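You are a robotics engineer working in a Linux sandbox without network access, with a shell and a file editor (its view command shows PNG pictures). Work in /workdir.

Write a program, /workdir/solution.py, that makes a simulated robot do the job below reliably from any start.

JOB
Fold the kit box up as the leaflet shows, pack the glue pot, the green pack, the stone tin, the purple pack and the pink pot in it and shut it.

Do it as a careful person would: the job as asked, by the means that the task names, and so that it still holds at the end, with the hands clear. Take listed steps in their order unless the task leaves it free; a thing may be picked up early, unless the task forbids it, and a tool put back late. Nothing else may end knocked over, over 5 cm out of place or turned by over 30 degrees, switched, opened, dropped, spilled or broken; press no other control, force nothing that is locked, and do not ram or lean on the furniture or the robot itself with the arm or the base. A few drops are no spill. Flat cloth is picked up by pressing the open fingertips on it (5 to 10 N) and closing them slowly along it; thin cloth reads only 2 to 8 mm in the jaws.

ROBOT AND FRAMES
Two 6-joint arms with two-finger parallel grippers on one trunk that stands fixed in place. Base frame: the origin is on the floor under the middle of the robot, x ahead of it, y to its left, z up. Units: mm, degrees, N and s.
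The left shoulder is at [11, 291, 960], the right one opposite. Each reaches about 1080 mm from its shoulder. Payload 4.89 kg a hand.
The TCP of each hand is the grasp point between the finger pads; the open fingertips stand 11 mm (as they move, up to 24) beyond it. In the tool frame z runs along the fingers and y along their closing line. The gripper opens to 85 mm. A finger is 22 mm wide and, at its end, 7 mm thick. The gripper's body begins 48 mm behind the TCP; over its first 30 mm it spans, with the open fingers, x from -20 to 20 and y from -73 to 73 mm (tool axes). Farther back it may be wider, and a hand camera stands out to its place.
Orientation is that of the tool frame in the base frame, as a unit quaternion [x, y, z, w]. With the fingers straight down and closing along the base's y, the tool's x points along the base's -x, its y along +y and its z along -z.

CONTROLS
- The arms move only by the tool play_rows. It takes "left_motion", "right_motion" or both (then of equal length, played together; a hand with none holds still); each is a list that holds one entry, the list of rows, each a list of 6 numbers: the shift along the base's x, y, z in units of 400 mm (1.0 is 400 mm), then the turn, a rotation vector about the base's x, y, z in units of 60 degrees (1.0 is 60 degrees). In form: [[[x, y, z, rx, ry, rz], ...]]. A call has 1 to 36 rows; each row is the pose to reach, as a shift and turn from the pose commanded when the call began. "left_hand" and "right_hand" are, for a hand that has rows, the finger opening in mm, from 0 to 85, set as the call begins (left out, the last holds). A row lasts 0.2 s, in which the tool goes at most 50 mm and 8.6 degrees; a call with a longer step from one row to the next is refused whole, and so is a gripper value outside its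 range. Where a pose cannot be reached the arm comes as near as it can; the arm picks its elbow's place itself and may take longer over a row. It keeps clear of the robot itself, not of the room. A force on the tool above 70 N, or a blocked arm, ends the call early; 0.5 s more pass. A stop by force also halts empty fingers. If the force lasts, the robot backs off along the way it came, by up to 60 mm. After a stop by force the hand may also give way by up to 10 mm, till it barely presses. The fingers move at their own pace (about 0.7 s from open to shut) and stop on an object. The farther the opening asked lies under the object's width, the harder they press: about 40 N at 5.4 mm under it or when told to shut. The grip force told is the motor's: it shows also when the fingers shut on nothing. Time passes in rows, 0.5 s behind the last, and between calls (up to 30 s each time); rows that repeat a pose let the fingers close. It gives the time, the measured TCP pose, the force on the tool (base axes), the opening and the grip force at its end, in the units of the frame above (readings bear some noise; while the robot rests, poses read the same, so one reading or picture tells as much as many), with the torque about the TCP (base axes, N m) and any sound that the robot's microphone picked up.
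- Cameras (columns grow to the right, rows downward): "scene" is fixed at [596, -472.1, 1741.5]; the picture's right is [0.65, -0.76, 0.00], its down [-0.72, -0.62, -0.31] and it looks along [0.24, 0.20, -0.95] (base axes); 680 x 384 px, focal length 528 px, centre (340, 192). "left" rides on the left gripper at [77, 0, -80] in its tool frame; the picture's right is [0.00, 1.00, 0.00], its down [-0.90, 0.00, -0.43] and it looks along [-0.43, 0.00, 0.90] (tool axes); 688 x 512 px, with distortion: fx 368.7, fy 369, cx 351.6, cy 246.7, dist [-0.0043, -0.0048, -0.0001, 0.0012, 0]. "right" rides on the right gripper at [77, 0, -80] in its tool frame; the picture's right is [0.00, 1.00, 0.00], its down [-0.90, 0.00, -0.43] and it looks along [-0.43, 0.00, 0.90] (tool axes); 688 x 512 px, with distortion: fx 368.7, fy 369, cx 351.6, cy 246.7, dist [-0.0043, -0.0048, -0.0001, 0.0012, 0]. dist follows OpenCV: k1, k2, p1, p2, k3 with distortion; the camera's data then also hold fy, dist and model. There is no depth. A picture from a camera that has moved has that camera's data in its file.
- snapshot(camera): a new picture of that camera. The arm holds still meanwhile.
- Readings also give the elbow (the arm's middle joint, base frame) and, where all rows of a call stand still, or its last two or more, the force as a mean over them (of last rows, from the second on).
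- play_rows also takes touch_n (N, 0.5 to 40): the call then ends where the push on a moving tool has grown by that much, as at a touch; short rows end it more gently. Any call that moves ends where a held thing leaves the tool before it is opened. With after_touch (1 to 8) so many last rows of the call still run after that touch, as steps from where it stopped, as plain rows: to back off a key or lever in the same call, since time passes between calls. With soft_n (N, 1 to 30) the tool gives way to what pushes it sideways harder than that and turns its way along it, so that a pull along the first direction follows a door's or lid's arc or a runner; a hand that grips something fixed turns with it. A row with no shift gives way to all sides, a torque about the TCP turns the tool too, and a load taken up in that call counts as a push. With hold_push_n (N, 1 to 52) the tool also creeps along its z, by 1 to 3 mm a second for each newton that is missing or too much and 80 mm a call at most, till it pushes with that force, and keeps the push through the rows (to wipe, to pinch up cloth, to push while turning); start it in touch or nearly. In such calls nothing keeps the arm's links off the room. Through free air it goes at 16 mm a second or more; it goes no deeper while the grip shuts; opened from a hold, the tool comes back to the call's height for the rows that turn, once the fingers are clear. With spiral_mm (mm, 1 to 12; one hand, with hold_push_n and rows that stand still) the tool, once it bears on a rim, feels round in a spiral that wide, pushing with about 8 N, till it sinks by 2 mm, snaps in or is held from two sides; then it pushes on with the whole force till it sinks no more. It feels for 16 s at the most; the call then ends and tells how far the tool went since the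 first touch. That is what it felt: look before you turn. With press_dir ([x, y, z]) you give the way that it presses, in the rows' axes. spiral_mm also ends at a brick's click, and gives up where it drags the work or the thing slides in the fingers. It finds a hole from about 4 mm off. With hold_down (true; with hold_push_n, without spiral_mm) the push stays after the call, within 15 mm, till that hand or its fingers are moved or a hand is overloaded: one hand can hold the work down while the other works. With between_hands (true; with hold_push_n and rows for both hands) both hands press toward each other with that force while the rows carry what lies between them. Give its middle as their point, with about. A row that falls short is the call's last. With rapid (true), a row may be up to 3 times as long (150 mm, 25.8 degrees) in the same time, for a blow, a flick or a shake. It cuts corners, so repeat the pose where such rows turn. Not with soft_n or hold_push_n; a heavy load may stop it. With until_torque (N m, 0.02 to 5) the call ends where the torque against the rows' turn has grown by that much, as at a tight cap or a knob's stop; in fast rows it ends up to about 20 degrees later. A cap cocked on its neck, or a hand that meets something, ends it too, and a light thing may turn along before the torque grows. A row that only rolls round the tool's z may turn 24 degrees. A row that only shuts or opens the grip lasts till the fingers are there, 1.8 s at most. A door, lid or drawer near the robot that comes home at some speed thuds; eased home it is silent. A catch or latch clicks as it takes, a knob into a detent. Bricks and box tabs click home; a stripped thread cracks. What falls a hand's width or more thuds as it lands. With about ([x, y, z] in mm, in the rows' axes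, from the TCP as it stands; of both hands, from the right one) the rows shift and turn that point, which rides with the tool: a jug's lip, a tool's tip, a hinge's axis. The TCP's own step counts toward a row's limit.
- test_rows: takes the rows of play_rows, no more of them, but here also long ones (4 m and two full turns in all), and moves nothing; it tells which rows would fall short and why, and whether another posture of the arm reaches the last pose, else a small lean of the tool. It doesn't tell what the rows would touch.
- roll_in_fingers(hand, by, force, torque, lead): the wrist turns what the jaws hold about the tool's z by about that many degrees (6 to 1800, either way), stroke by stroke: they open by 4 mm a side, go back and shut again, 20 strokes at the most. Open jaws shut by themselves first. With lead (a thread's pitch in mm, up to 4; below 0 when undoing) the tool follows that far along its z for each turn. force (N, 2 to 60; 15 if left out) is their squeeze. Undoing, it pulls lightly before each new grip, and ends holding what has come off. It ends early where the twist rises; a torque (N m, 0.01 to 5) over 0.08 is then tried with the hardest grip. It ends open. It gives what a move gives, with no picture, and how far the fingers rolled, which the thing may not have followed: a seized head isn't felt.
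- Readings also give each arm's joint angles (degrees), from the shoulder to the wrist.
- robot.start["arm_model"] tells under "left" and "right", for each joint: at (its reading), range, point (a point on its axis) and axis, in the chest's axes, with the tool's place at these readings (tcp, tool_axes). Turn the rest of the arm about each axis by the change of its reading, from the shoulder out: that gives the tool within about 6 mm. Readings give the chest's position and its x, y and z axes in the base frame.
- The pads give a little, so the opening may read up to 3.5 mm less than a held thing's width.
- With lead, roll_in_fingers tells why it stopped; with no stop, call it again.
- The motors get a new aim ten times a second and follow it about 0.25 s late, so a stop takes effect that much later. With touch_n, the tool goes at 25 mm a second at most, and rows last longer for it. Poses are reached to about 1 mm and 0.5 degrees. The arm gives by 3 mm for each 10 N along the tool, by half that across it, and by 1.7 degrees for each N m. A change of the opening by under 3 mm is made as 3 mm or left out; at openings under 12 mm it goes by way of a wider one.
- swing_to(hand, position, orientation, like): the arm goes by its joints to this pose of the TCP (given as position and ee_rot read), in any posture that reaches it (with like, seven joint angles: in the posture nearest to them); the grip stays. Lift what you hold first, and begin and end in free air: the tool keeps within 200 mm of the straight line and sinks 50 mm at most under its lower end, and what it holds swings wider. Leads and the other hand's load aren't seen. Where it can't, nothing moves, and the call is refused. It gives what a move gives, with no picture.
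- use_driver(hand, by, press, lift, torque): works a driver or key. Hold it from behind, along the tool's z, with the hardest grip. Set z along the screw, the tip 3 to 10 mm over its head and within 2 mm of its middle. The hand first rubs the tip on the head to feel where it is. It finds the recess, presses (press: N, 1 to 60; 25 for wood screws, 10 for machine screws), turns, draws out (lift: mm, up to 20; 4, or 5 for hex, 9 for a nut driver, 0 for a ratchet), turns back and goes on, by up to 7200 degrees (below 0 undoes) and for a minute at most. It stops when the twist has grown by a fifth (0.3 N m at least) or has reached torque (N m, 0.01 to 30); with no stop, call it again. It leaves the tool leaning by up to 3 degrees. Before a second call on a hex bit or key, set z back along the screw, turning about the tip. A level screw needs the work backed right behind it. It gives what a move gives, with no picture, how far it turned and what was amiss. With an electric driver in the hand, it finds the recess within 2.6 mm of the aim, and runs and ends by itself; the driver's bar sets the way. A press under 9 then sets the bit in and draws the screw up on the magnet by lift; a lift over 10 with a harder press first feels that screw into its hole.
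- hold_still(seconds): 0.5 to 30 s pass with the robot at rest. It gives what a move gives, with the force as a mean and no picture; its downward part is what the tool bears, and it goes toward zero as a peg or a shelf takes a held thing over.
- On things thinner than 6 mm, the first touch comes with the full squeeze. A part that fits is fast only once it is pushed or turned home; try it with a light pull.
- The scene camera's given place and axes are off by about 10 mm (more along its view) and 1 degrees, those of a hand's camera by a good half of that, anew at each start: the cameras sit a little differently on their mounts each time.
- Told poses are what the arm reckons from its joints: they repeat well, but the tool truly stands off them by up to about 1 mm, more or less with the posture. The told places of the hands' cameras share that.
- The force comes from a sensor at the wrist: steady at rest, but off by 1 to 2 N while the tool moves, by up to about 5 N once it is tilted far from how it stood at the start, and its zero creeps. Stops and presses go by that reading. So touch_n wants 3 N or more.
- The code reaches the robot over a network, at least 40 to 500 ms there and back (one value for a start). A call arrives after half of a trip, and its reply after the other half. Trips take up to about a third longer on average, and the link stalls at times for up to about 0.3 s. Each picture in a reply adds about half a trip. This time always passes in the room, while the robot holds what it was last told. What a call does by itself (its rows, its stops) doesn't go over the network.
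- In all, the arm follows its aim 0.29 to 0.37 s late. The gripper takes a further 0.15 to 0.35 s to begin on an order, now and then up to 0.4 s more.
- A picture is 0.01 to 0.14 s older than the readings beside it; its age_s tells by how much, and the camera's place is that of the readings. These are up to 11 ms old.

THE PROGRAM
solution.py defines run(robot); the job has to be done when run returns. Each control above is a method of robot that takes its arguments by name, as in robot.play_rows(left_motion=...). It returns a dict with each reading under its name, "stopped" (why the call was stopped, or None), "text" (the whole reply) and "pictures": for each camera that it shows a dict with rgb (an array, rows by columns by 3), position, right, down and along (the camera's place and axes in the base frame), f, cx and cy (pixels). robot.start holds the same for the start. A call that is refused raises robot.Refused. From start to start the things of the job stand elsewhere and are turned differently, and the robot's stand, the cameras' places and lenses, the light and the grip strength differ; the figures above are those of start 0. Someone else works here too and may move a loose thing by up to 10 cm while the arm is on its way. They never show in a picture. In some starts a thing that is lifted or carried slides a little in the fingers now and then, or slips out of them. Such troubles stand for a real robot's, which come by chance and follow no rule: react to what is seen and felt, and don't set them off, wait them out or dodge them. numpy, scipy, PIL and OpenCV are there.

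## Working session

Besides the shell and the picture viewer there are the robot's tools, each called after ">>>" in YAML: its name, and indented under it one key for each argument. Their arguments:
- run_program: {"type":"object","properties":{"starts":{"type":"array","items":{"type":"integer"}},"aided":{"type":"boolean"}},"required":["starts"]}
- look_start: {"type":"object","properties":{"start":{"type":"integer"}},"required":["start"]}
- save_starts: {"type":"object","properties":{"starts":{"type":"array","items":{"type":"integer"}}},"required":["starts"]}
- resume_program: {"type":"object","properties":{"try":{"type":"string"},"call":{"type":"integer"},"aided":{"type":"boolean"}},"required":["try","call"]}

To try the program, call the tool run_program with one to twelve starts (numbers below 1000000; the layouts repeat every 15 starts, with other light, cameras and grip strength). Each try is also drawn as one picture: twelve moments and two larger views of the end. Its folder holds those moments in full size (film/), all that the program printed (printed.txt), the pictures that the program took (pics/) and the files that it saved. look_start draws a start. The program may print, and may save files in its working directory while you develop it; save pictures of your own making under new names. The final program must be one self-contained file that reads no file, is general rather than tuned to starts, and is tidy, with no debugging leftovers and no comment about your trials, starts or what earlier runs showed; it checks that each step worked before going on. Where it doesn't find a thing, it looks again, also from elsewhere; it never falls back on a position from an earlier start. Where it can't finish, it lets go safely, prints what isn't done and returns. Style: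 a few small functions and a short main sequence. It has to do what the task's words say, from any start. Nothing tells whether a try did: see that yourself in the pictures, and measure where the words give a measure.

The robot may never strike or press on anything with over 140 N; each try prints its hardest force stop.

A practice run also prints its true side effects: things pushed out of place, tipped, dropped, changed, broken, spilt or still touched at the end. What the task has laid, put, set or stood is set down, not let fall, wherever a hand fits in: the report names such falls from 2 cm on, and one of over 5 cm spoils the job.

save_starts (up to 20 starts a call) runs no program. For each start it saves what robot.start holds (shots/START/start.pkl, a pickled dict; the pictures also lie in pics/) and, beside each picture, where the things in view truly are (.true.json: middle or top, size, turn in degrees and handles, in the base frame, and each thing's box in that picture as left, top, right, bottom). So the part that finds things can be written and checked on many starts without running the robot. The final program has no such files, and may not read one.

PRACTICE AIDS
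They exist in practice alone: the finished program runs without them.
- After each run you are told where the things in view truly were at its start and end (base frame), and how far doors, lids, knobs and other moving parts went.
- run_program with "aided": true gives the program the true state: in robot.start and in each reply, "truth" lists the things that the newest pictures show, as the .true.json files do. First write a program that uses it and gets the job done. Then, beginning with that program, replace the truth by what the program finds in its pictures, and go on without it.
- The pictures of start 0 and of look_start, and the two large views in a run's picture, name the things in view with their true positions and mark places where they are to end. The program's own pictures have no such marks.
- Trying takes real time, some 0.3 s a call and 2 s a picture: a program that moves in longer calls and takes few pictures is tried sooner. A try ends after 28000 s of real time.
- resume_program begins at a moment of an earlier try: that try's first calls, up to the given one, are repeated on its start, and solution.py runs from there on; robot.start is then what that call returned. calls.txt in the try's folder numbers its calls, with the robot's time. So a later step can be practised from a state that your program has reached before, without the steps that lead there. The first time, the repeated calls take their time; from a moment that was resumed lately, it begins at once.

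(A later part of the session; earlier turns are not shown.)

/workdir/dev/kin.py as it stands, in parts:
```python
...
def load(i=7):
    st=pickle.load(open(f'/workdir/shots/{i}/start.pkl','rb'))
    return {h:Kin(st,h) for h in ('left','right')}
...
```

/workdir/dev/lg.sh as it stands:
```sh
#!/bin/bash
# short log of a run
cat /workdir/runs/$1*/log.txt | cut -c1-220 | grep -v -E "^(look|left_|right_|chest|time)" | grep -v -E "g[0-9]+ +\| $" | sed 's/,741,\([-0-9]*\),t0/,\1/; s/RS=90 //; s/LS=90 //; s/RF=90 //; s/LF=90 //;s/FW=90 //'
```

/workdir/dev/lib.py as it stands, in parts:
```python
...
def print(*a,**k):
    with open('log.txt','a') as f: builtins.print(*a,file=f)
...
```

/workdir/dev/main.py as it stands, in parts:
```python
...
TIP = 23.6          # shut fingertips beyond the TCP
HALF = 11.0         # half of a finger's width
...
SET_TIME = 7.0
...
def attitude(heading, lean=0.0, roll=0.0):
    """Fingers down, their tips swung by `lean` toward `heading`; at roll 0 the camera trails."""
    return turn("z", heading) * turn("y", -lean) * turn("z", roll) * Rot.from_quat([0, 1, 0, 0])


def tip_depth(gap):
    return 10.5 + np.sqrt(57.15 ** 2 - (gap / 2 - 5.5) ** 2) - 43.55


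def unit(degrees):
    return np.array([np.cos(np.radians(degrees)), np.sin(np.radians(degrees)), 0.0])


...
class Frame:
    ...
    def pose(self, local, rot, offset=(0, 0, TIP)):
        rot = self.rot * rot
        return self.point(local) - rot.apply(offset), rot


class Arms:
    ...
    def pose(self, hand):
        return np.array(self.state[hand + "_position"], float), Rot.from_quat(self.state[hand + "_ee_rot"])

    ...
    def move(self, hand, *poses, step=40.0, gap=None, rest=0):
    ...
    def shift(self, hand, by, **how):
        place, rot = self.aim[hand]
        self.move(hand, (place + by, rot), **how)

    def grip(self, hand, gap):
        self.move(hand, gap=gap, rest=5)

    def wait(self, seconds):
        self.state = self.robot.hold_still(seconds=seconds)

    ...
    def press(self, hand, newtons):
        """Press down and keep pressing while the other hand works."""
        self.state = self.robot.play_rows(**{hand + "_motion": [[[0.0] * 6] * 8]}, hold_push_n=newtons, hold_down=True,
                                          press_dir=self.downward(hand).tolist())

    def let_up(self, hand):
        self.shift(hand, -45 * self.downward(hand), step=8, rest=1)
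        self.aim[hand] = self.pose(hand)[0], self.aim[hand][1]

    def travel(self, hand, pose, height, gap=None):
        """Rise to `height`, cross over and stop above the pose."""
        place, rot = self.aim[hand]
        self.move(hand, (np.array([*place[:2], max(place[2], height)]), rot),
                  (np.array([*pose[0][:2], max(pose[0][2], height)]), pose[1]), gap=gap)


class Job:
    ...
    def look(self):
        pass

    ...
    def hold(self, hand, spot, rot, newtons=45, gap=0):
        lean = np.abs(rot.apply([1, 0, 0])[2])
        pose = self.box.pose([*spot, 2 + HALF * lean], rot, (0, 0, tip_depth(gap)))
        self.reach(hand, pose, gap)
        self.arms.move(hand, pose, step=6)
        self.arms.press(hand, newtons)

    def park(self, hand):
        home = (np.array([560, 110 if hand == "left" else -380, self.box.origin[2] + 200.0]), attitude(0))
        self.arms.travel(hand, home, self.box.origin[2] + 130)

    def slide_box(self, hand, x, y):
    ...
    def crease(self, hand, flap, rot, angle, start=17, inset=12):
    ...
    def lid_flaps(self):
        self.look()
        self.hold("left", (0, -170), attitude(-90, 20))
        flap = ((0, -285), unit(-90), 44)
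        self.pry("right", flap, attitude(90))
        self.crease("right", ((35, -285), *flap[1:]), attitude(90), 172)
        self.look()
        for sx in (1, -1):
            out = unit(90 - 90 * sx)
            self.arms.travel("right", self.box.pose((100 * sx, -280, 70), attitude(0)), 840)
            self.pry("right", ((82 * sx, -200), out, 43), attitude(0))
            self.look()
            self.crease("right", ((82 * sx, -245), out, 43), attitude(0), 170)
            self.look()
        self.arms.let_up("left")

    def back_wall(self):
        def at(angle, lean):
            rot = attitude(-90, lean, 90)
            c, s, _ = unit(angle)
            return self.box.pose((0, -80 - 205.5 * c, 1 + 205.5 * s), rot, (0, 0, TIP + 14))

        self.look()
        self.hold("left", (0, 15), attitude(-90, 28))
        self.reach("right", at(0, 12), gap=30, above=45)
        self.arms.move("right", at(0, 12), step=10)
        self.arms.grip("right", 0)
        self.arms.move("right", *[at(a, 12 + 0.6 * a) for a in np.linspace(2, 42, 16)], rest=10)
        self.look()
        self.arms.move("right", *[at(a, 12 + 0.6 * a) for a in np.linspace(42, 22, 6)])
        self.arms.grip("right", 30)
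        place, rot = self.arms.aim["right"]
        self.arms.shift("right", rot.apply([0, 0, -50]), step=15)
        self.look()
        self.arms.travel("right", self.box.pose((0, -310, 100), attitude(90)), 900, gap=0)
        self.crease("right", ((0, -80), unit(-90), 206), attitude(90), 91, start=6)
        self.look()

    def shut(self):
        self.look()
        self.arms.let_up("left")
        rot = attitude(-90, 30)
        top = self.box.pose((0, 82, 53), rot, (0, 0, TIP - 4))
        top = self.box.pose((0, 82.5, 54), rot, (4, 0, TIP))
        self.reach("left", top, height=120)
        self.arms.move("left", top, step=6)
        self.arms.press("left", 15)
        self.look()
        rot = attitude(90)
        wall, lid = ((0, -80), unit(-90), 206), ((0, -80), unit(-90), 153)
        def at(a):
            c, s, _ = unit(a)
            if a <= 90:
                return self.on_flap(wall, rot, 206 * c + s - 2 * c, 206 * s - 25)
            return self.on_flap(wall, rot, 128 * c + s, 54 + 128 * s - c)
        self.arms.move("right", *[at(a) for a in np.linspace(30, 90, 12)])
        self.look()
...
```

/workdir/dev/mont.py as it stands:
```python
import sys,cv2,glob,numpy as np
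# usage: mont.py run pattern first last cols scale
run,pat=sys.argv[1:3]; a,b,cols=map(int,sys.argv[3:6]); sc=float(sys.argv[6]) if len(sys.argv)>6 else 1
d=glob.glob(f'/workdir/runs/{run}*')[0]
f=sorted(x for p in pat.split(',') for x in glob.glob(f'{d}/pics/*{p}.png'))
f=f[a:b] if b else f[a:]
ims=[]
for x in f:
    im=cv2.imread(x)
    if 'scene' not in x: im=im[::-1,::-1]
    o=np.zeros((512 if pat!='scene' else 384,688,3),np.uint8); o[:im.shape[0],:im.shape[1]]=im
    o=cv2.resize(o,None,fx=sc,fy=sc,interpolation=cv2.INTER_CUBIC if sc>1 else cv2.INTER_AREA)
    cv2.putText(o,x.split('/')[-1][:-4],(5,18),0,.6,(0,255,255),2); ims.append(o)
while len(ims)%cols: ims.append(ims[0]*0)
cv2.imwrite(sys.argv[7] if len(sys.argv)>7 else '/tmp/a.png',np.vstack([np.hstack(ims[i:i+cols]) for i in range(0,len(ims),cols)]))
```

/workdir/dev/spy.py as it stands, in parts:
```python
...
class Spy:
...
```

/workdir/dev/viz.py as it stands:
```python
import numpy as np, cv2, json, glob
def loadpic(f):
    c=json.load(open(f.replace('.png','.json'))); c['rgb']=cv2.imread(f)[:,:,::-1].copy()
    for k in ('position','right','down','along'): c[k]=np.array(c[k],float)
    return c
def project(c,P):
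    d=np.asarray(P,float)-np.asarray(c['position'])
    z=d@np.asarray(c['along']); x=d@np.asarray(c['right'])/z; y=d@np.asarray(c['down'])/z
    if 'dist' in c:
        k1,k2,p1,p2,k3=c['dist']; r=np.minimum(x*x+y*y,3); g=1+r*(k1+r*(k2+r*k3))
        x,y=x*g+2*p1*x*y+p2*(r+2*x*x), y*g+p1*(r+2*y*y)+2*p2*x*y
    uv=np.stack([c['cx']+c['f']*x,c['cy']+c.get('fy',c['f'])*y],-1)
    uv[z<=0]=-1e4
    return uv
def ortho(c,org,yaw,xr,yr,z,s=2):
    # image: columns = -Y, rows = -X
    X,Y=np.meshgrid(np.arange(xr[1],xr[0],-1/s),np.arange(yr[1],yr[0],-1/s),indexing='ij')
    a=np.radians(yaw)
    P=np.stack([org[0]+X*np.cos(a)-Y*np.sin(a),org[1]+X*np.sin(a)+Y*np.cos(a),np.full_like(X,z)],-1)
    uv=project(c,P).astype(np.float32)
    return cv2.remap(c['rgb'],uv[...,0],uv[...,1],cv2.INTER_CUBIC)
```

>>> resume_program:
  try: "runs/028_start7"
  call: 191
  aided: true

```text
start 7: the program ran to its end; ended at 547 s after 59 calls; force stops 0; side effects: none; picture: runs/029_start7/film.png
truly, at the start (base frame, mm): kit box middle [762.0, -203.0, 741.0], turned 178.0 degrees; glue pot middle [957.0, -94.0, 756.0], turned -161.0 degrees; kit box inside top [762.0, -204.0, 742.0], turned 178.0 degrees; green pack middle [986.0, -201.0, 750.0], turned -113.0 degrees; stone tin middle [951.0, -314.0, 750.0], turned 17.0 degrees; purple pack middle [934.0, -426.0, 751.0], turned 91.0 degrees; pink pot middle [998.0, -401.0, 753.0], turned -7.0 degrees; kit box right back ear middle [646.0, -306.0, 741.0], turned to 0.0 degrees (shut 90.0, open 0.0); kit box right lid wing middle [652.0, -412.0, 741.0], turned to 0.0 degrees (shut 90.0, open 0.0); kit box right side middle [649.0, -199.0, 741.0], turned to -0.0 degrees (shut 90.0, open 0.0); kit box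 right front ear middle [653.0, -92.0, 741.0], turned to -0.0 degrees (shut 90.0, open 0.0); brown tray middle [730.0, 153.0, 751.0], turned -90.0 degrees; kit box inner wall middle [767.0, -38.0, 741.0], turned to -0.0 degrees (shut 90.0, open 0.0); kit box wall top middle [766.0, -67.0, 741.0], turned to -0.0 degrees (shut 90.0, open 0.0); kit box lid middle [755.0, -412.0, 741.0], turned to 0.0 degrees (shut 90.0, open 0.0); kit box back wall middle [758.0, -310.0, 741.0], turned to -0.0 degrees (shut 90.0, open 0.0)
truly, at the end (base frame, mm): kit box middle [704.0, -72.0, 741.0], turned -178.0 degrees; glue pot middle [957.0, -94.0, 756.0], turned -161.0 degrees; green pack middle [986.0, -201.0, 750.0], turned -113.0 degrees; stone tin middle [951.0, -314.0, 750.0], turned 17.0 degrees; purple pack middle [934.0, -426.0, 751.0], turned 91.0 degrees; pink pot middle [998.0, -401.0, 753.0], turned -7.0 degrees; kit box lid flap middle [703.0, -28.0, 866.0], turned to 102.0 degrees (shut 90.0, open 0.0); kit box wall top middle [702.0, 6.0, 794.0], turned to 82.1 degrees (shut 90.0, open 0.0); kit box right lid wing middle [626.0, -86.0, 826.0], turned to 101.7 degrees (shut 90.0, open 0.0); kit box front wall middle [702.0, 9.0, 768.0], turned to 89.5 degrees (shut 90.0, open 0.0); kit box inner wall middle [702.0, 3.0, 769.0], turned to 97.0 degrees (shut 90.0, open 0.0); kit box right side middle [618.0, -74.0, 768.0], turned to 89.5 degrees (shut 90.0, open 0.0); brown tray middle [730.0, 153.0, 751.0], turned -90.0 degrees; kit box lid middle [705.0, -98.0, 840.0], turned to 59.6 degrees (shut 90.0, open 0.0); kit box right back ear middle [649.0, -152.0, 768.0], turned to 89.2 degrees (shut 90.0, open 0.0); kit box left lid wing middle [783.0, -81.0, 826.0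], turned to 101.1 degrees (shut 90.0, open 0.0)
truly, parts that move: kit box right back ear turns from 90 (shut) to 0 (open) degrees: 0 at the start, 0 to 89.2 on the way, 89.2 at the end; kit box right lid wing turns from 90 (shut) to 0 (open) degrees: 0 at the start, 0 to 171.4 on the way, 101.7 at the end; kit box right side turns from 90 (shut) to 0 (open) degrees: -0 at the start, -0 to 89.5 on the way, 89.5 at the end; kit box right front ear turns from 90 (shut) to 0 (open) degrees: -0 at the start, -0 to 90.8 on the way, 89.6 at the end; kit box inner wall turns from 90 (shut) to 0 (open) degrees: -0 at the start, -0 to 124.5 on the way, 97 at the end; kit box wall top turns from 90 (shut) to 0 (open) degrees: -0 at the start, -0 to 84.6 on the way, 82.1 at the end; kit box lid turns from 90 (shut) to 0 (open) degrees: 0 at the start, -1.9 to 92.8 on the way, 59.6 at the end; kit box back wall turns from 90 (shut) to 0 (open) degrees: -0 at the start, -0.1 to 90.5 on the way, 86.9 at the end
```

```bash
cd /workdir; dev/lg.sh 029 | sed 's/RS=89 //; s/LS=89 //; s/RB=84 LB=84 //; s/WT=8. IW=9. //'; python dev/mont.py 029 left 0 0 3 0.6
```

```text
3 449s L[703.2 -44.3 839.9] F[-0.2 -0.2 0.1] g0   | FL=102 RW=102 @704,-71,1
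7 455s R[710.2 -348.5 840.0] F[-1.0 -0.8 -0.9] g30   | FL=102 @704,-71,1
11 466s R[708.1 -279.5 908.0] F[-1.3 0.2 -5.2] g2   | LID=8 FL=83 @704,-71,1
13 468s R[709.9 -323.9 852.6] F[-3.8 1.3 -2.8] g2   | LID=3 FL=92 @704,-70,2
14 470s R[710.4 -324.5 852.2] F[-1.9 -2.0 -1.1] g30   | LID=-2 FL=92 @704,-70,2
15 472s R[709.8 -303.2 898.0] F[-2.1 -1.7 -1.6] g30   | RB=85 LB=84 @704,-70,2
18 478s R[711.9 -374.7 767.8] F[0.5 0.0 -0.3] g0   | RB=85 LID=-2 @704,-70,2
19 484s R[705.4 -158.7 958.8] F[0.7 0.0 0.0] g0   | BW=83 LID=11 @704,-70,2
20 491s L[702.9 -43.6 768.2] F[-2.2 -3.2 45.3] g0 R[705.5 -159.0 958.9] F[1.1 0.2 0.0] g0   | BW=84 LID=10 @704,-70,2
21 494s R[711.0 -339.4 853.7] F[-0.1 0.4 -0.8] g0   | RB=85 @704,-70,2
24 496s L[705.8 -46.7 789.7] F[0.0 0.9 -0.4] g0   | FL=94 @704,-70,2
25 497s L[701.3 20.2 860.0] F[-0.5 -0.3 0.2] g0   | FL=94 RW=102 LW=101 @704,-70,2
30 506s R[706.9 -162.4 944.9] F[-0.4 -0.7 -0.9] g0   | LID=7 FL=94 RW=102 LW=101 @704,-70,2
32 508s R[705.7 -129.0 942.7] F[0.5 -1.1 0.4] g0   | LID=14 FL=94 RW=102 LW=101 @704,-70,2
35 510s R[704.4 -98.2 930.5] F[0.1 -0.8 0.2] g0   | LID=29 FL=94 RW=102 LW=101 @704,-70,2
38 513s R[703.8 -71.1 910.0] F[-0.1 -0.6 0.2] g0   | LID=44 FL=94 RW=102 LW=101 @704,-70,2
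41 515s R[703.0 -51.2 883.3] F[0.1 -0.9 1.0] g0   | LID=59 FL=94 RW=102 LW=101 @704,-70,2
44 518s R[702.9 -38.2 852.9] F[0.1 0.3 0.6] g0  ARMS-3 | LID=74 FL=102 RW=102 LW=101 @704,-70,2
47 520s R[702.7 -33.7 819.4] F[-0.6 -0.8 0.1] g0  ARMS-17 | LID=90 FL=103 RW=102 LW=101 @704,-71,2
50 523s R[701.3 -33.6 812.2] F[-0.2 2.4 24.6] g0  ARMS-17 | BW=90 LID=92 FL=103 @704,-71,2
52 530s L[702.0 22.8 814.4] F[1.4 2.1 15.2] g0 R[701.2 -33.7 811.7] F[-0.1 1.7 24.4] g0   | BW=90 LID=93 FL=106 @704,-71,2
53 532s R[705.6 -31.1 844.0] F[-0.7 -0.1 -0.3] g0  ARMS-15 | BW=87 LID=82 FL=102 @704,-71,2
55 535s L[706.8 19.9 850.8] F[-0.9 6.6 -2.9] g0  ARMS-22 | BW=87 LID=82 FL=102 @704,-72,2
56 538s L[559.9 108.1 940.6] F[0.4 -0.1 -0.1] g0  ARMS9 | 
57 541s R[559.7 -380.5 939.0] F[0.1 0.1 -0.1] g0   | RB=89 LID=60 FL=102 @704,-72,2
```

View /tmp/a.png

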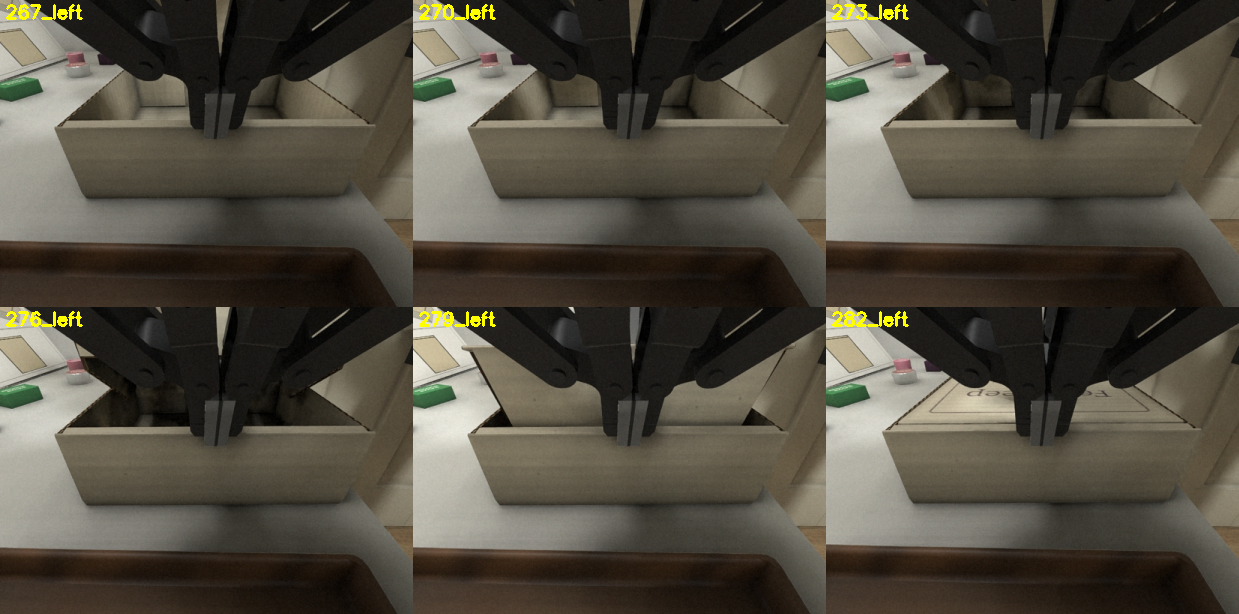

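```bash
cd /workdir && python - <<'EOF'
import sys; sys.path.insert(0,'dev')
from viz import *
import json,glob
ims=[]
for s in (0,7,3):
  for cam in ('right',):
    c=loadpic(f'shots/{s}/pics/000_{cam}.png')
    t={x['name']:x for x in json.load(open(f'shots/{s}/pics/000_scene.true.json'))['things']}
    b=t['kit box']
    ims.append(ortho(c,b['centre'],b['yaw']%360-180,(-160,160),(-350,210),742,1.6))
cv2.imwrite('/tmp/a.png',np.vstack(ims)[:,:,::-1])
EOF
ls runs/*/pics/*right.png | awk -F/ '{print $2}' | uniq -c; ls runs/*/pics/*left.png | awk -F/ '{print $2}' | uniq -c
```

```text
      1 002_start7
     11 003_start7
      4 004_start7
      2 005_start7
      5 006_start7
      6 007_start7
      6 008_start7
      4 009_start7
      1 010_start7
      6 011_start7
      1 012_start7
      1 013_start7
      1 014_start7
      1 015_start7
      3 023_start7
      2 024_start7
      2 025_start7
      1 027_start7
      8 002_start7
      1 003_start7
      6 004_start7
      2 005_start7
      1 006_start7
      1 007_start7
      1 008_start7
      1 009_start7
      1 010_start7
      1 011_start7
      1 014_start7
      1 015_start7
      3 023_start7
      2 024_start7
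      2 025_start7
      1 027_start7
      6 029_start7
```

View /tmp/a.png

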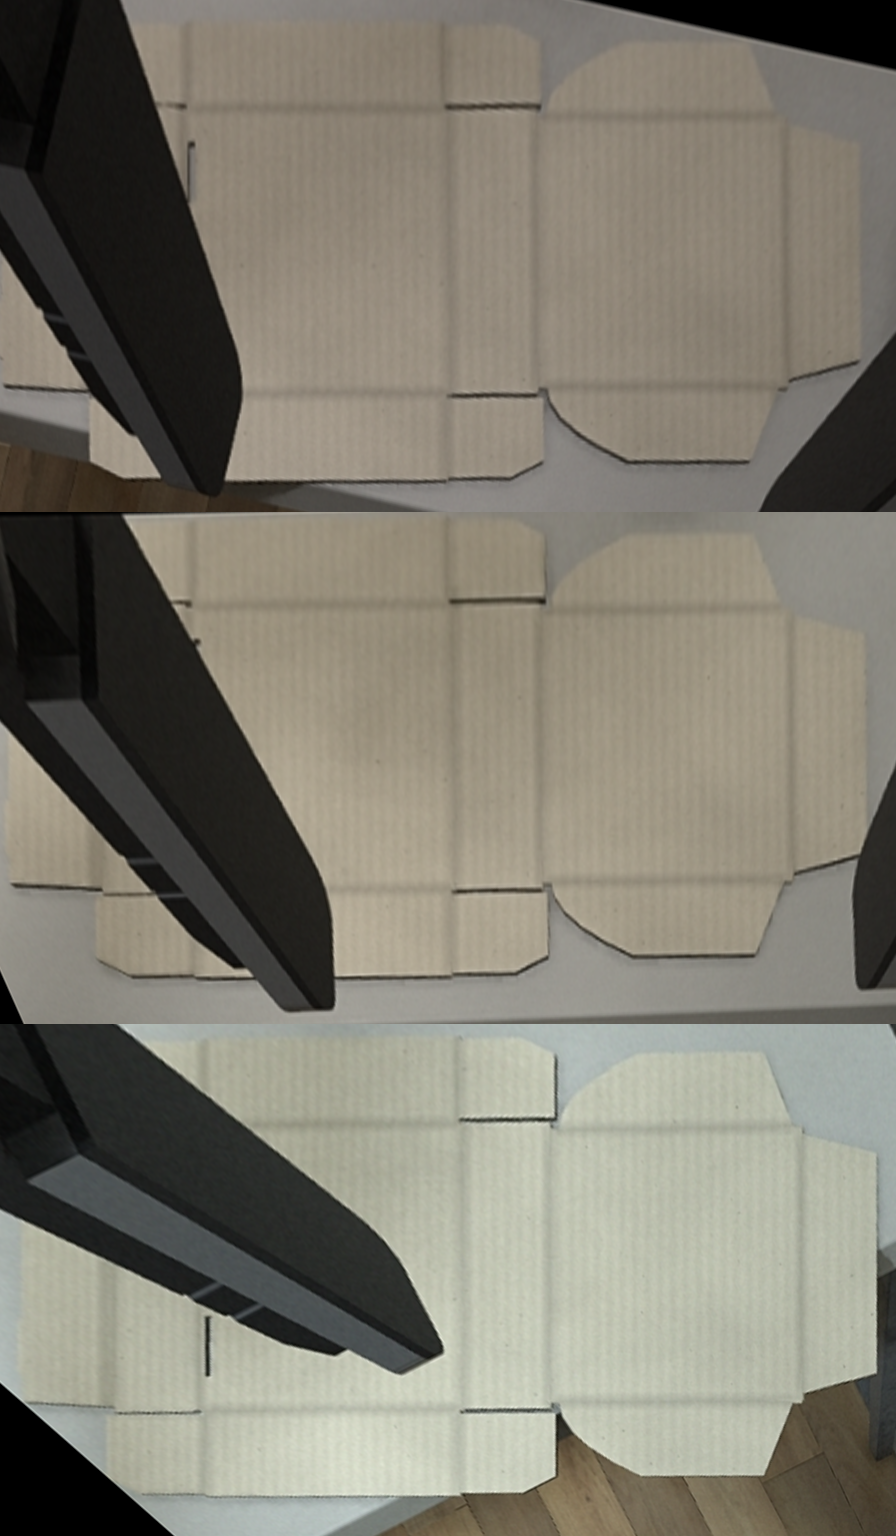

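```bash
cd /workdir
grep -n -E "^(13[0-9]|14[0-9]) " runs/028_start7/calls.txt | tr '\n' ';'
python - <<'EOF'
import re
s=open('/workdir/dev/main.py').read()
s=s[:s.index("    def back_wall(self):")]
s=s.replace('attitude(90), 172)','attitude(90), 108)').replace('attitude(0), 170)','attitude(0), 165)')
s+='''    def back_wall(self):
        def at(angle):
            c, s, _ = unit(angle)
            return self.box.pose((0, -80 - 205.5 * c, 1 + 205.5 * s), attitude(-90, 0.6 * angle, 90), (0, 0, TIP + 14))

        self.look()
        self.hold("left", (0, 15), attitude(-90, 28))
        self.reach("right", at(0), gap=50, above=45)
        self.arms.move("right", at(0), step=10)
        self.arms.grip("right", 0)
        self.arms.move("right", *[at(a) for a in np.linspace(2, 42, 16)], rest=10)
        self.look()
        self.arms.move("right", *[at(a) for a in np.linspace(42, 22, 6)])
        self.arms.grip("right", 50)
        place, rot = self.arms.aim["right"]
        self.arms.shift("right", rot.apply([0, 0, -50]), step=15)
        self.look()
        self.arms.travel("right", self.box.pose((0, -310, 100), attitude(90)), 900, gap=0)
        self.crease("right", ((0, -80), unit(-90), 206), attitude(90), 91, start=6)
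        self.look()
        self.arms.let_up("left")

    def shut(self):
        def behind(y, z, lean):
            rot = attitude(90, lean, -90)
            return self.box.pose((0, y, z), rot, (0, 49.5 * np.sign(rot.apply([0, 1, 0])[1]), tip_depth(85)))

        def on_lid(slope):
            c, s, _ = unit(slope)
            lean = min(35, slope + 15)
            lift = 1 + 7 * max(0, unit(lean - slope)[1])
            reach = 80 + 10 * np.clip(1 - slope / 20, 0, 1)
            return behind(-80 + reach * c - lift * s, 54 + reach * s + lift * c, lean)

        def on_flap(slope, fold):
            y, z, _ = (-80, 54, 0) + 152 * unit(slope) + 26 * unit(slope - fold) + unit(slope - fold + 90)
            return self.box.pose((0, y, z), attitude(-90, 18), (-HALF, 0, TIP))

        def peek():
            self.look()
            self.arms.robot.snapshot(camera="left")

        self.look()
        top = self.box.pose((0, 81.5, 54), attitude(-90, 30))
        self.reach("left", top, height=120)
        self.arms.move("left", top, step=6)
        self.arms.press("left", 15)
        self.arms.move("right", behind(-260, 130, 0), gap=85)
        self.arms.move("right", *[behind(-83 - 206 * unit(a)[0], 206 * unit(a)[1] - 20, 0.7 * (a - 40)) for a in np.linspace(42, 90, 12)])
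        self.look()
        self.arms.move("right", on_lid(90), step=10)
        self.look()
        self.arms.move("right", *[on_lid(a) for a in np.linspace(87, 38, 16)])
        peek()
        self.arms.let_up("left")
        self.arms.move("left", self.box.pose((0, 125, 80), attitude(-90, 18), (-HALF, 0, TIP)), step=15)
        self.arms.move("right", *[on_lid(a) for a in np.linspace(35, 21, 8)])
        peek()
        self.arms.move("left", *[on_flap(21, a) for a in np.linspace(45, 114, 16)])
        peek()
        self.arms.move("left", *[on_flap(a, 114) for a in np.linspace(20, 15, 6)])
        peek()
        self.arms.move("right", *[on_lid(a) for a in np.linspace(20, 10, 6)])
        peek()
        self.arms.shift("left", self.box.rot.apply([0, 40, 10]), step=6)
        peek()
        self.arms.move("right", *[on_lid(a) for a in np.linspace(9, -5, 8)])
        self.arms.wait(SET_TIME)
        peek()
        self.arms.shift("right", np.array([0, -15, 60]), step=8)
        peek()
        self.arms.wait(20)
        peek()
'''
open('/workdir/dev/main.py','w').write(s)
EOF
cat > solution.py <<'EOF'
import sys; sys.path.insert(0,'/workdir/dev')
import main, aid
from spy import *
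main.Job.look=aid.truth_look
def run(robot):
    j=main.Job(Spy(robot)); j.look()
    j.slide_box('right',700,-48); j.park('right')
    j.lid_flaps()
    j.back_wall(); j.shut()
EOF
```

```text
130:130 302.4 s play_rows;131:131 303.7 s play_rows;132:132 305.2 s play_rows;133:133 305.3 s snapshot;134:134 307.4 s play_rows;135:135 309.0 s play_rows;136:136 312.1 s play_rows;137:137 313.8 s play_rows;138:138 313.9 s snapshot;139:139 316.2 s play_rows;140:140 316.2 s snapshot;141:141 320.6 s play_rows;142:142 321.6 s play_rows;143:143 323.5 s play_rows;144:144 326.4 s play_rows;145:145 330.5 s play_rows;146:146 332.1 s play_rows;147:147 336.0 s play_rows;148:148 336.1 s snapshot;149:149 340.0 s play_rows;
```

```bash
cd /workdir && sed -i 's/reach = 80 + 10 \* np.clip/reach = 80 + 8 * np.clip/' dev/main.py
```

```text
(no output)
```

>>> resume_program:
  try: "runs/028_start7"
  call: 140
  aided: true

```text
start 7: the program ran to its end; ended at 567 s after 114 calls; force stops 0; side effects: none; picture: runs/030_start7/film.png
truly, at the start (base frame, mm): kit box middle [762.0, -203.0, 741.0], turned 178.0 degrees; glue pot middle [957.0, -94.0, 756.0], turned -161.0 degrees; kit box inside top [762.0, -204.0, 742.0], turned 178.0 degrees; green pack middle [986.0, -201.0, 750.0], turned -113.0 degrees; stone tin middle [951.0, -314.0, 750.0], turned 17.0 degrees; purple pack middle [934.0, -426.0, 751.0], turned 91.0 degrees; pink pot middle [998.0, -401.0, 753.0], turned -7.0 degrees; kit box right back ear middle [646.0, -306.0, 741.0], turned to 0.0 degrees (shut 90.0, open 0.0); kit box right lid wing middle [652.0, -412.0, 741.0], turned to 0.0 degrees (shut 90.0, open 0.0); kit box right side middle [649.0, -199.0, 741.0], turned to -0.0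 degrees (shut 90.0, open 0.0); kit box right front ear middle [653.0, -92.0, 741.0], turned to -0.0 degrees (shut 90.0, open 0.0); brown tray middle [730.0, 153.0, 751.0], turned -90.0 degrees; kit box inner wall middle [767.0, -38.0, 741.0], turned to -0.0 degrees (shut 90.0, open 0.0); kit box wall top middle [766.0, -67.0, 741.0], turned to -0.0 degrees (shut 90.0, open 0.0); kit box lid middle [755.0, -412.0, 741.0], turned to 0.0 degrees (shut 90.0, open 0.0); kit box back wall middle [758.0, -310.0, 741.0], turned to -0.0 degrees (shut 90.0, open 0.0)
truly, at the end (base frame, mm): kit box middle [704.0, -49.0, 741.0], turned -179.0 degrees; glue pot middle [957.0, -94.0, 756.0], turned -161.0 degrees; kit box inside top [704.0, -50.0, 742.0], turned -179.0 degrees; green pack middle [986.0, -201.0, 750.0], turned -113.0 degrees; stone tin middle [951.0, -314.0, 750.0], turned 17.0 degrees; purple pack middle [934.0, -426.0, 751.0], turned 91.0 degrees; pink pot middle [998.0, -401.0, 753.0], turned -7.0 degrees; kit box wall top middle [702.0, 29.0, 794.0], turned to 81.8 degrees (shut 90.0, open 0.0); kit box front wall middle [702.0, 32.0, 768.0], turned to 89.5 degrees (shut 90.0, open 0.0); kit box inner wall middle [702.0, 26.0, 769.0], turned to 97.3 degrees (shut 90.0, open 0.0); kit box right front ear middle [645.0, 27.0, 768.0], turned to 89.6 degrees (shut 90.0, open 0.0); kit box right back ear middle [648.0, -131.0, 768.0], turned to 84.9 degrees (shut 90.0, open 0.0); kit box left back ear middle [764.0, -128.0, 768.0], turned to 84.2 degrees (shut 90.0, open 0.0); kit box back wall middle [706.0, -156.0, 744.0], turned to 5.9 degrees (shut 90.0, open 0.0); brown tray middle [730.0, 153.0, 751.0], turned -90.0 degrees; kit box right side middle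 [617.0, -51.0, 768.0], turned to 89.0 degrees (shut 90.0, open 0.0)
truly, parts that move: kit box right back ear turns from 90 (shut) to 0 (open) degrees: 0 at the start, 0 to 85 on the way, 84.9 at the end; kit box right lid wing turns from 90 (shut) to 0 (open) degrees: 0 at the start, 0 to 165.4 on the way, 98.3 at the end; kit box right side turns from 90 (shut) to 0 (open) degrees: -0 at the start, -0 to 89.1 on the way, 89 at the end; kit box right front ear turns from 90 (shut) to 0 (open) degrees: -0 at the start, -0 to 90.8 on the way, 89.6 at the end; kit box inner wall turns from 90 (shut) to 0 (open) degrees: -0 at the start, -0 to 124.5 on the way, 97.3 at the end; kit box wall top turns from 90 (shut) to 0 (open) degrees: -0 at the start, -0 to 84.6 on the way, 81.8 at the end; kit box lid turns from 90 (shut) to 0 (open) degrees: 0 at the start, -4.8 to 9 on the way, -3.3 at the end; kit box back wall turns from 90 (shut) to 0 (open) degrees: -0 at the start, -0.1 to 5.9 on the way, 5.9 at the end
```

```bash
cd /workdir; dev/lg.sh 030 | sed 's/RS=89 //; s/LS=89 //; s/RB=84 LB=84 //; s/WT=8. IW=9. //'; python dev/mont.py 030 left 0 0 3 0.6
```

```text
2 321s R[703.0 -210.2 839.7] F[0.8 0.1 -0.2] g70   | RB=85 LB=84 @703,-209,2
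5 326s R[704.0 -161.8 758.0] F[-0.3 0.6 1.9] g70 stopped in row 9 (right hand): the held thing left the tool;  | RB=85 LB=84 @704,-167,1
6 331s R[701.8 -50.6 757.5] F[-0.7 -6.8 17.1] g71   | @704,-59,1
7 332s R[700.2 -48.9 769.6] F[0.8 0.5 -0.4] g85   | @703,-50,1
8 336s R[559.7 -380.7 939.2] F[0.8 0.8 0.1] g85   | RB=84 @703,-50,1
10 340s L[705.2 -212.1 840.3] F[-0.4 0.6 1.1] g0   | @703,-50,1
14 350s R[707.8 -398.5 789.7] F[0.9 0.3 0.0] g0  WALL17 | 
15 350s R[707.6 -398.5 778.1] F[0.2 0.9 -0.1] g0  WALL18 | 
16 352s R[707.8 -398.5 763.3] F[-1.9 0.0 6.4] g0  WALL18 | 
19 359s R[708.2 -379.1 792.0] F[-2.1 -20.7 12.6] g0   | FL=40 @703,-49,1
20 361s R[707.8 -400.4 801.5] F[0.0 0.8 0.2] g0  WALL13 | FL=18 @703,-49,1
21 363s R[742.9 -398.2 766.4] F[0.3 0.6 0.9] g0  WALL17 | 
22 368s R[742.2 -337.5 795.0] F[1.0 -1.7 -0.8] g0   | FL=104 @703,-49,1
23 376s L[705.1 -210.7 768.1] F[-3.7 0.7 45.4] g0 R[742.2 -337.2 795.0] F[1.5 -1.2 -0.6] g0   | FL=105 @703,-49,1
24 378s R[743.2 -379.3 779.7] F[0.1 1.3 0.3] g0   | FL=61 @703,-49,1
30 387s R[844.0 -248.1 763.4] F[11.5 -0.1 2.0] g0  ARMS18 | 
31 392s R[830.4 -248.3 794.7] F[14.8 1.1 10.1] g0  ARMS12 | FL=61 LW=47 @703,-49,1
32 394s R[852.1 -248.0 800.6] F[0.0 1.1 0.1] g0   | FL=61 LW=22 @703,-49,1
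35 402s R[770.7 -294.1 773.9] F[1.4 0.9 2.9] g0   | FL=61 LW=165 @703,-49,1
37 412s R[811.7 -293.6 791.7] F[0.5 1.0 0.3] g0   | FL=61 LW=98 @703,-49,1
44 424s R[586.0 -252.0 787.0] F[-4.3 0.4 1.9] g0   | FL=61 RW=50 LW=98 @704,-49,1
45 426s R[560.9 -251.9 799.6] F[0.8 0.1 -0.4] g0   | FL=61 RW=24 LW=98 @704,-49,1
48 434s R[646.9 -296.1 773.6] F[-1.3 0.3 2.6] g0   | FL=61 RW=165 LW=98 @704,-49,1
50 443s R[604.8 -297.2 791.9] F[0.5 0.7 0.0] g0   | FL=61 RW=98 LW=98 @704,-49,1
52 446s L[707.5 -213.6 784.7] F[-0.4 0.4 0.2] g0   | FL=61 RW=98 LW=98 @703,-49,1
54 448s L[702.3 -22.6 840.5] F[-0.5 0.1 0.1] g0   | FL=61 RW=98 @703,-49,1
58 455s R[709.3 -335.1 839.5] F[-0.2 -0.7 -0.3] g50   | RB=84 FL=61 @703,-49,1
59 456s R[709.2 -334.9 822.8] F[1.1 0.2 -0.2] g50   | FL=61 @703,-49,1
61 460s R[709.3 -333.9 778.2] F[-0.7 2.5 0.5] g2   | FL=90 @703,-49,1
62 466s R[707.9 -265.5 911.1] F[-0.9 1.9 -5.5] g2   | LID=9 FL=71 @703,-49,1
64 468s R[709.1 -310.6 854.0] F[-3.9 3.6 -2.8] g2   | LID=3 RW=98 @704,-49,1
65 472s R[709.1 -310.6 853.5] F[-0.9 -0.2 -0.9] g50   | RW=98 @704,-49,1
66 473s R[708.9 -300.1 903.0] F[-0.5 -1.1 -0.7] g50   | RB=85 LB=84 @704,-49,1
68 477s R[710.9 -359.5 898.9] F[-0.1 -0.3 -0.6] g0   | RB=85 FL=61 @704,-49,1
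69 480s R[710.6 -353.7 766.1] F[0.5 0.4 0.9] g0   | LID=-5 FL=2 @704,-49,1
70 486s R[705.9 -138.0 957.7] F[-0.1 0.1 -1.0] g0   | RB=85 LB=84 @704,-49,1
72 496s R[710.2 -318.1 852.8] F[0.0 0.5 -0.3] g0   | LID=-3 FL=22 @704,-48,1
76 500s L[701.7 45.7 859.9] F[0.8 -0.4 0.5] g0   | LID=-3 FL=22 RW=98 LW=98 @704,-48,1
79 504s L[701.8 46.6 813.8] F[-1.7 1.2 15.0] g0   | LID=-3 FL=22 RW=98 LW=98 @704,-49,1
80 507s R[712.0 -357.9 879.5] F[-0.3 0.4 -0.5] g85   | FL=22 @704,-49,1
81 510s R[707.9 -177.7 904.9] F[0.7 1.9 0.4] g85   | LB=84 @704,-49,1
83 512s R[707.6 -176.5 852.9] F[1.0 2.5 1.4] g85   | RB=85 LB=84 BW=6 @704,-49,1
85 516s R[706.7 -113.5 822.9] F[0.7 2.1 0.8] g85   | RB=85 LB=84 BW=6 @704,-49,1
89 520s L[700.6 94.7 839.2] F[0.4 0.5 0.7] g0   | RB=85 LB=84 BW=6 @704,-49,1
90 523s R[706.2 -102.5 804.6] F[1.1 2.4 1.0] g85   | RB=85 LB=84 BW=6 @704,-49,1
93 527s L[702.3 30.6 842.0] F[0.0 0.9 0.9] g0   | RB=85 LB=84 BW=6 @704,-49,1
99 531s R[705.5 -96.7 799.2] F[0.3 1.1 0.8] g85   | RB=85 LB=84 BW=6 @704,-49,1
102 534s L[701.6 73.2 836.8] F[0.2 0.4 0.3] g0   | RB=85 LB=84 BW=6 @704,-49,1
109 546s R[704.9 -107.2 850.0] F[0.9 1.4 0.1] g85   | RB=85 LB=84 BW=6 @704,-49,1
```

View /tmp/a.png

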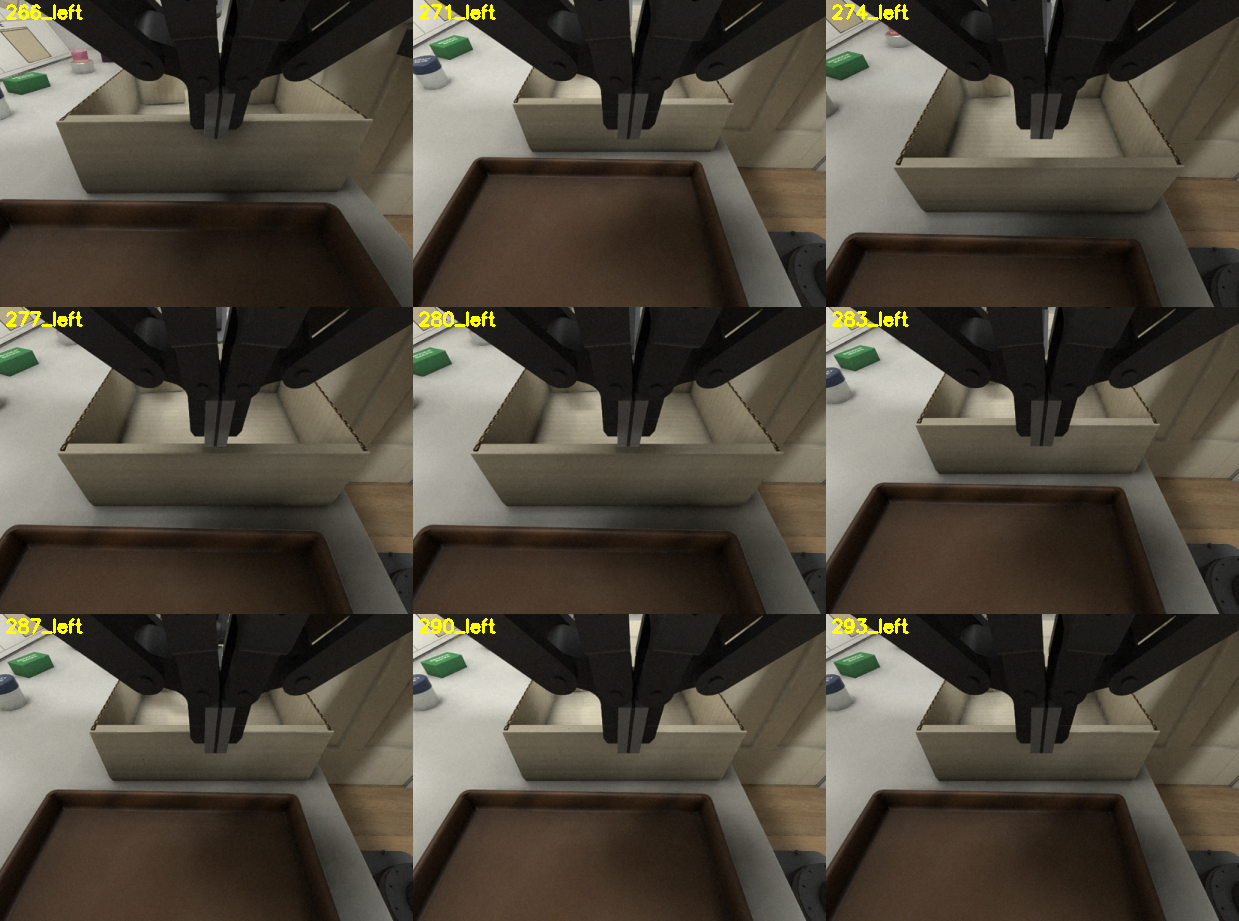

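```bash
cd /workdir && python - <<'EOF'
import json,numpy as np
for s in range(15):
    t={}
    for cam in ('scene','left','right'):
        t.update({x['name']:x for x in json.load(open(f'shots/{s}/pics/000_{cam}.true.json'))['things']})
    o=[]
    for n in ('glue pot','green pack','stone tin','purple pack','pink pot'):
        if n not in t: o.append('?'); continue
        c=t[n]['centre']; r=np.hypot(c[0]-60,c[1]+420); l=np.hypot(c[0]-60,c[1]-420)
        o.append(f"({c[0]:.0f},{c[1]:.0f}) R{r:.0f}"+(f" L{l:.0f}" if l<r+30 else '')+(f" y{t[n]['yaw']%180:.0f}" if 'pack' in n else ''))
    b=t.get('kit box'); print(s,*o,sep=' | ',end=' '); print(b and (b['centre'][:2],b['yaw']%360-180), [ (k,v['centre'][:2]) for k,v in t.items() if 'kit' not in k and 'pot' not in k and 'pack' not in k and 'tin' not in k and 'tray' in k])
EOF
```

```text
0 | (976,-88) R974 | (1012,-204) R976 y159 | (952,-333) R896 | (1007,-447) R947 y88 | (1024,-365) R966 ([731.0, -222.0], 13.0) [('brown tray', [730.0, 153.0])]
1 | (944,-353) R887 | (914,-478) R856 y22 | (991,-15) R1015 L1028 | (985,-139) R967 y23 | (981,-473) R923 ([785.0, -156.0], -8.0) [('brown tray', [730.0, 153.0])]
2 | (997,-195) R964 | (911,-133) R898 y94 | (928,-232) R888 | (977,-355) R919 y47 | (965,-437) R905 ([739.0, -256.0], 12.0) [('brown tray', [730.0, 103.0])]
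3 | (965,-32) R985 L1012 | (975,-115) R964 y52 | (906,-282) R857 | (970,-288) R920 y150 | (944,-360) R886 ([736.0, -182.0], -27.0) [('brown tray', [730.0, 153.0])]
4 | (978,-110) R969 | (992,-183) R962 y151 | (996,-259) R950 | (1024,-17) R1045 L1058 y121 | (962,-466) R903 ([796.0, -148.0], 1.0) [('brown tray', [730.0, 153.0])]
5 | (980,-159) R956 | (974,-265) R927 y96 | (1004,-399) R944 | (838,7) R887 L881 y118 | (947,-470) R888 ([772.0, -244.0], -5.0) [('brown tray', [730.0, 153.0])]
6 | (951,-87) R951 | (952,-223) R913 y144 | (917,-326) R862 | (1004,-362) R946 y66 | (976,-464) R917 ([752.0, -202.0], -16.0) [('brown tray', [730.0, 153.0])]
7 | (957,-94) R954 | (986,-201) R952 y67 | (951,-314) R897 | (934,-426) R874 y91 | (998,-401) R938 ([762.0, -203.0], -2.0) [('brown tray', [730.0, 153.0])]
8 | (998,-252) R953 | (976,-12) R1003 L1013 y154 | (972,-166) R947 | (991,-424) R931 y96 | (924,-481) R866 ([770.0, -181.0], 1.0) [('brown tray', [730.0, 153.0])]
9 | (953,-80) R956 | (991,-169) R964 y55 | (988,-246) R944 | (977,-320) R922 y98 | (980,-442) R920 ([743.0, -200.0], 21.0) [('brown tray', [730.0, 153.0])]
10 | (941,-4) R974 L978 | (992,-283) R942 y76 | (821,-39) R851 | (975,-107) R967 y5 | (1002,-207) R966 ([777.0, -263.0], 22.0) [('brown tray', [730.0, 153.0])]
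11 | (1008,-57) R1015 | (938,-13) R968 L979 y102 | (972,-220) R934 | (1023,-400) R963 y175 | (956,-411) R896 ([781.0, -190.0], -17.0) [('brown tray', [730.0, 153.0])]
12 | (964,-221) R926 | (997,-68) R1001 y100 | (989,-142) R970 | (998,-382) R939 y4 | (1014,-291) R963 ([774.0, -202.0], -21.0) [('brown tray', [730.0, 153.0])]
13 | (1008,-180) R978 | (982,-94) R978 y2 | (963,-276) R914 | (987,-450) R927 y8 | (906,-387) R847 ([770.0, -146.0], -21.0) [('brown tray', [730.0, 153.0])]
14 | (1012,-112) R1001 | (985,-199) R951 y161 | (912,-374) R853 | (1000,-293) R949 y125 | (1012,-427) R952 ([750.0, -212.0], -33.0) [('brown tray', [730.0, 153.0])]
```

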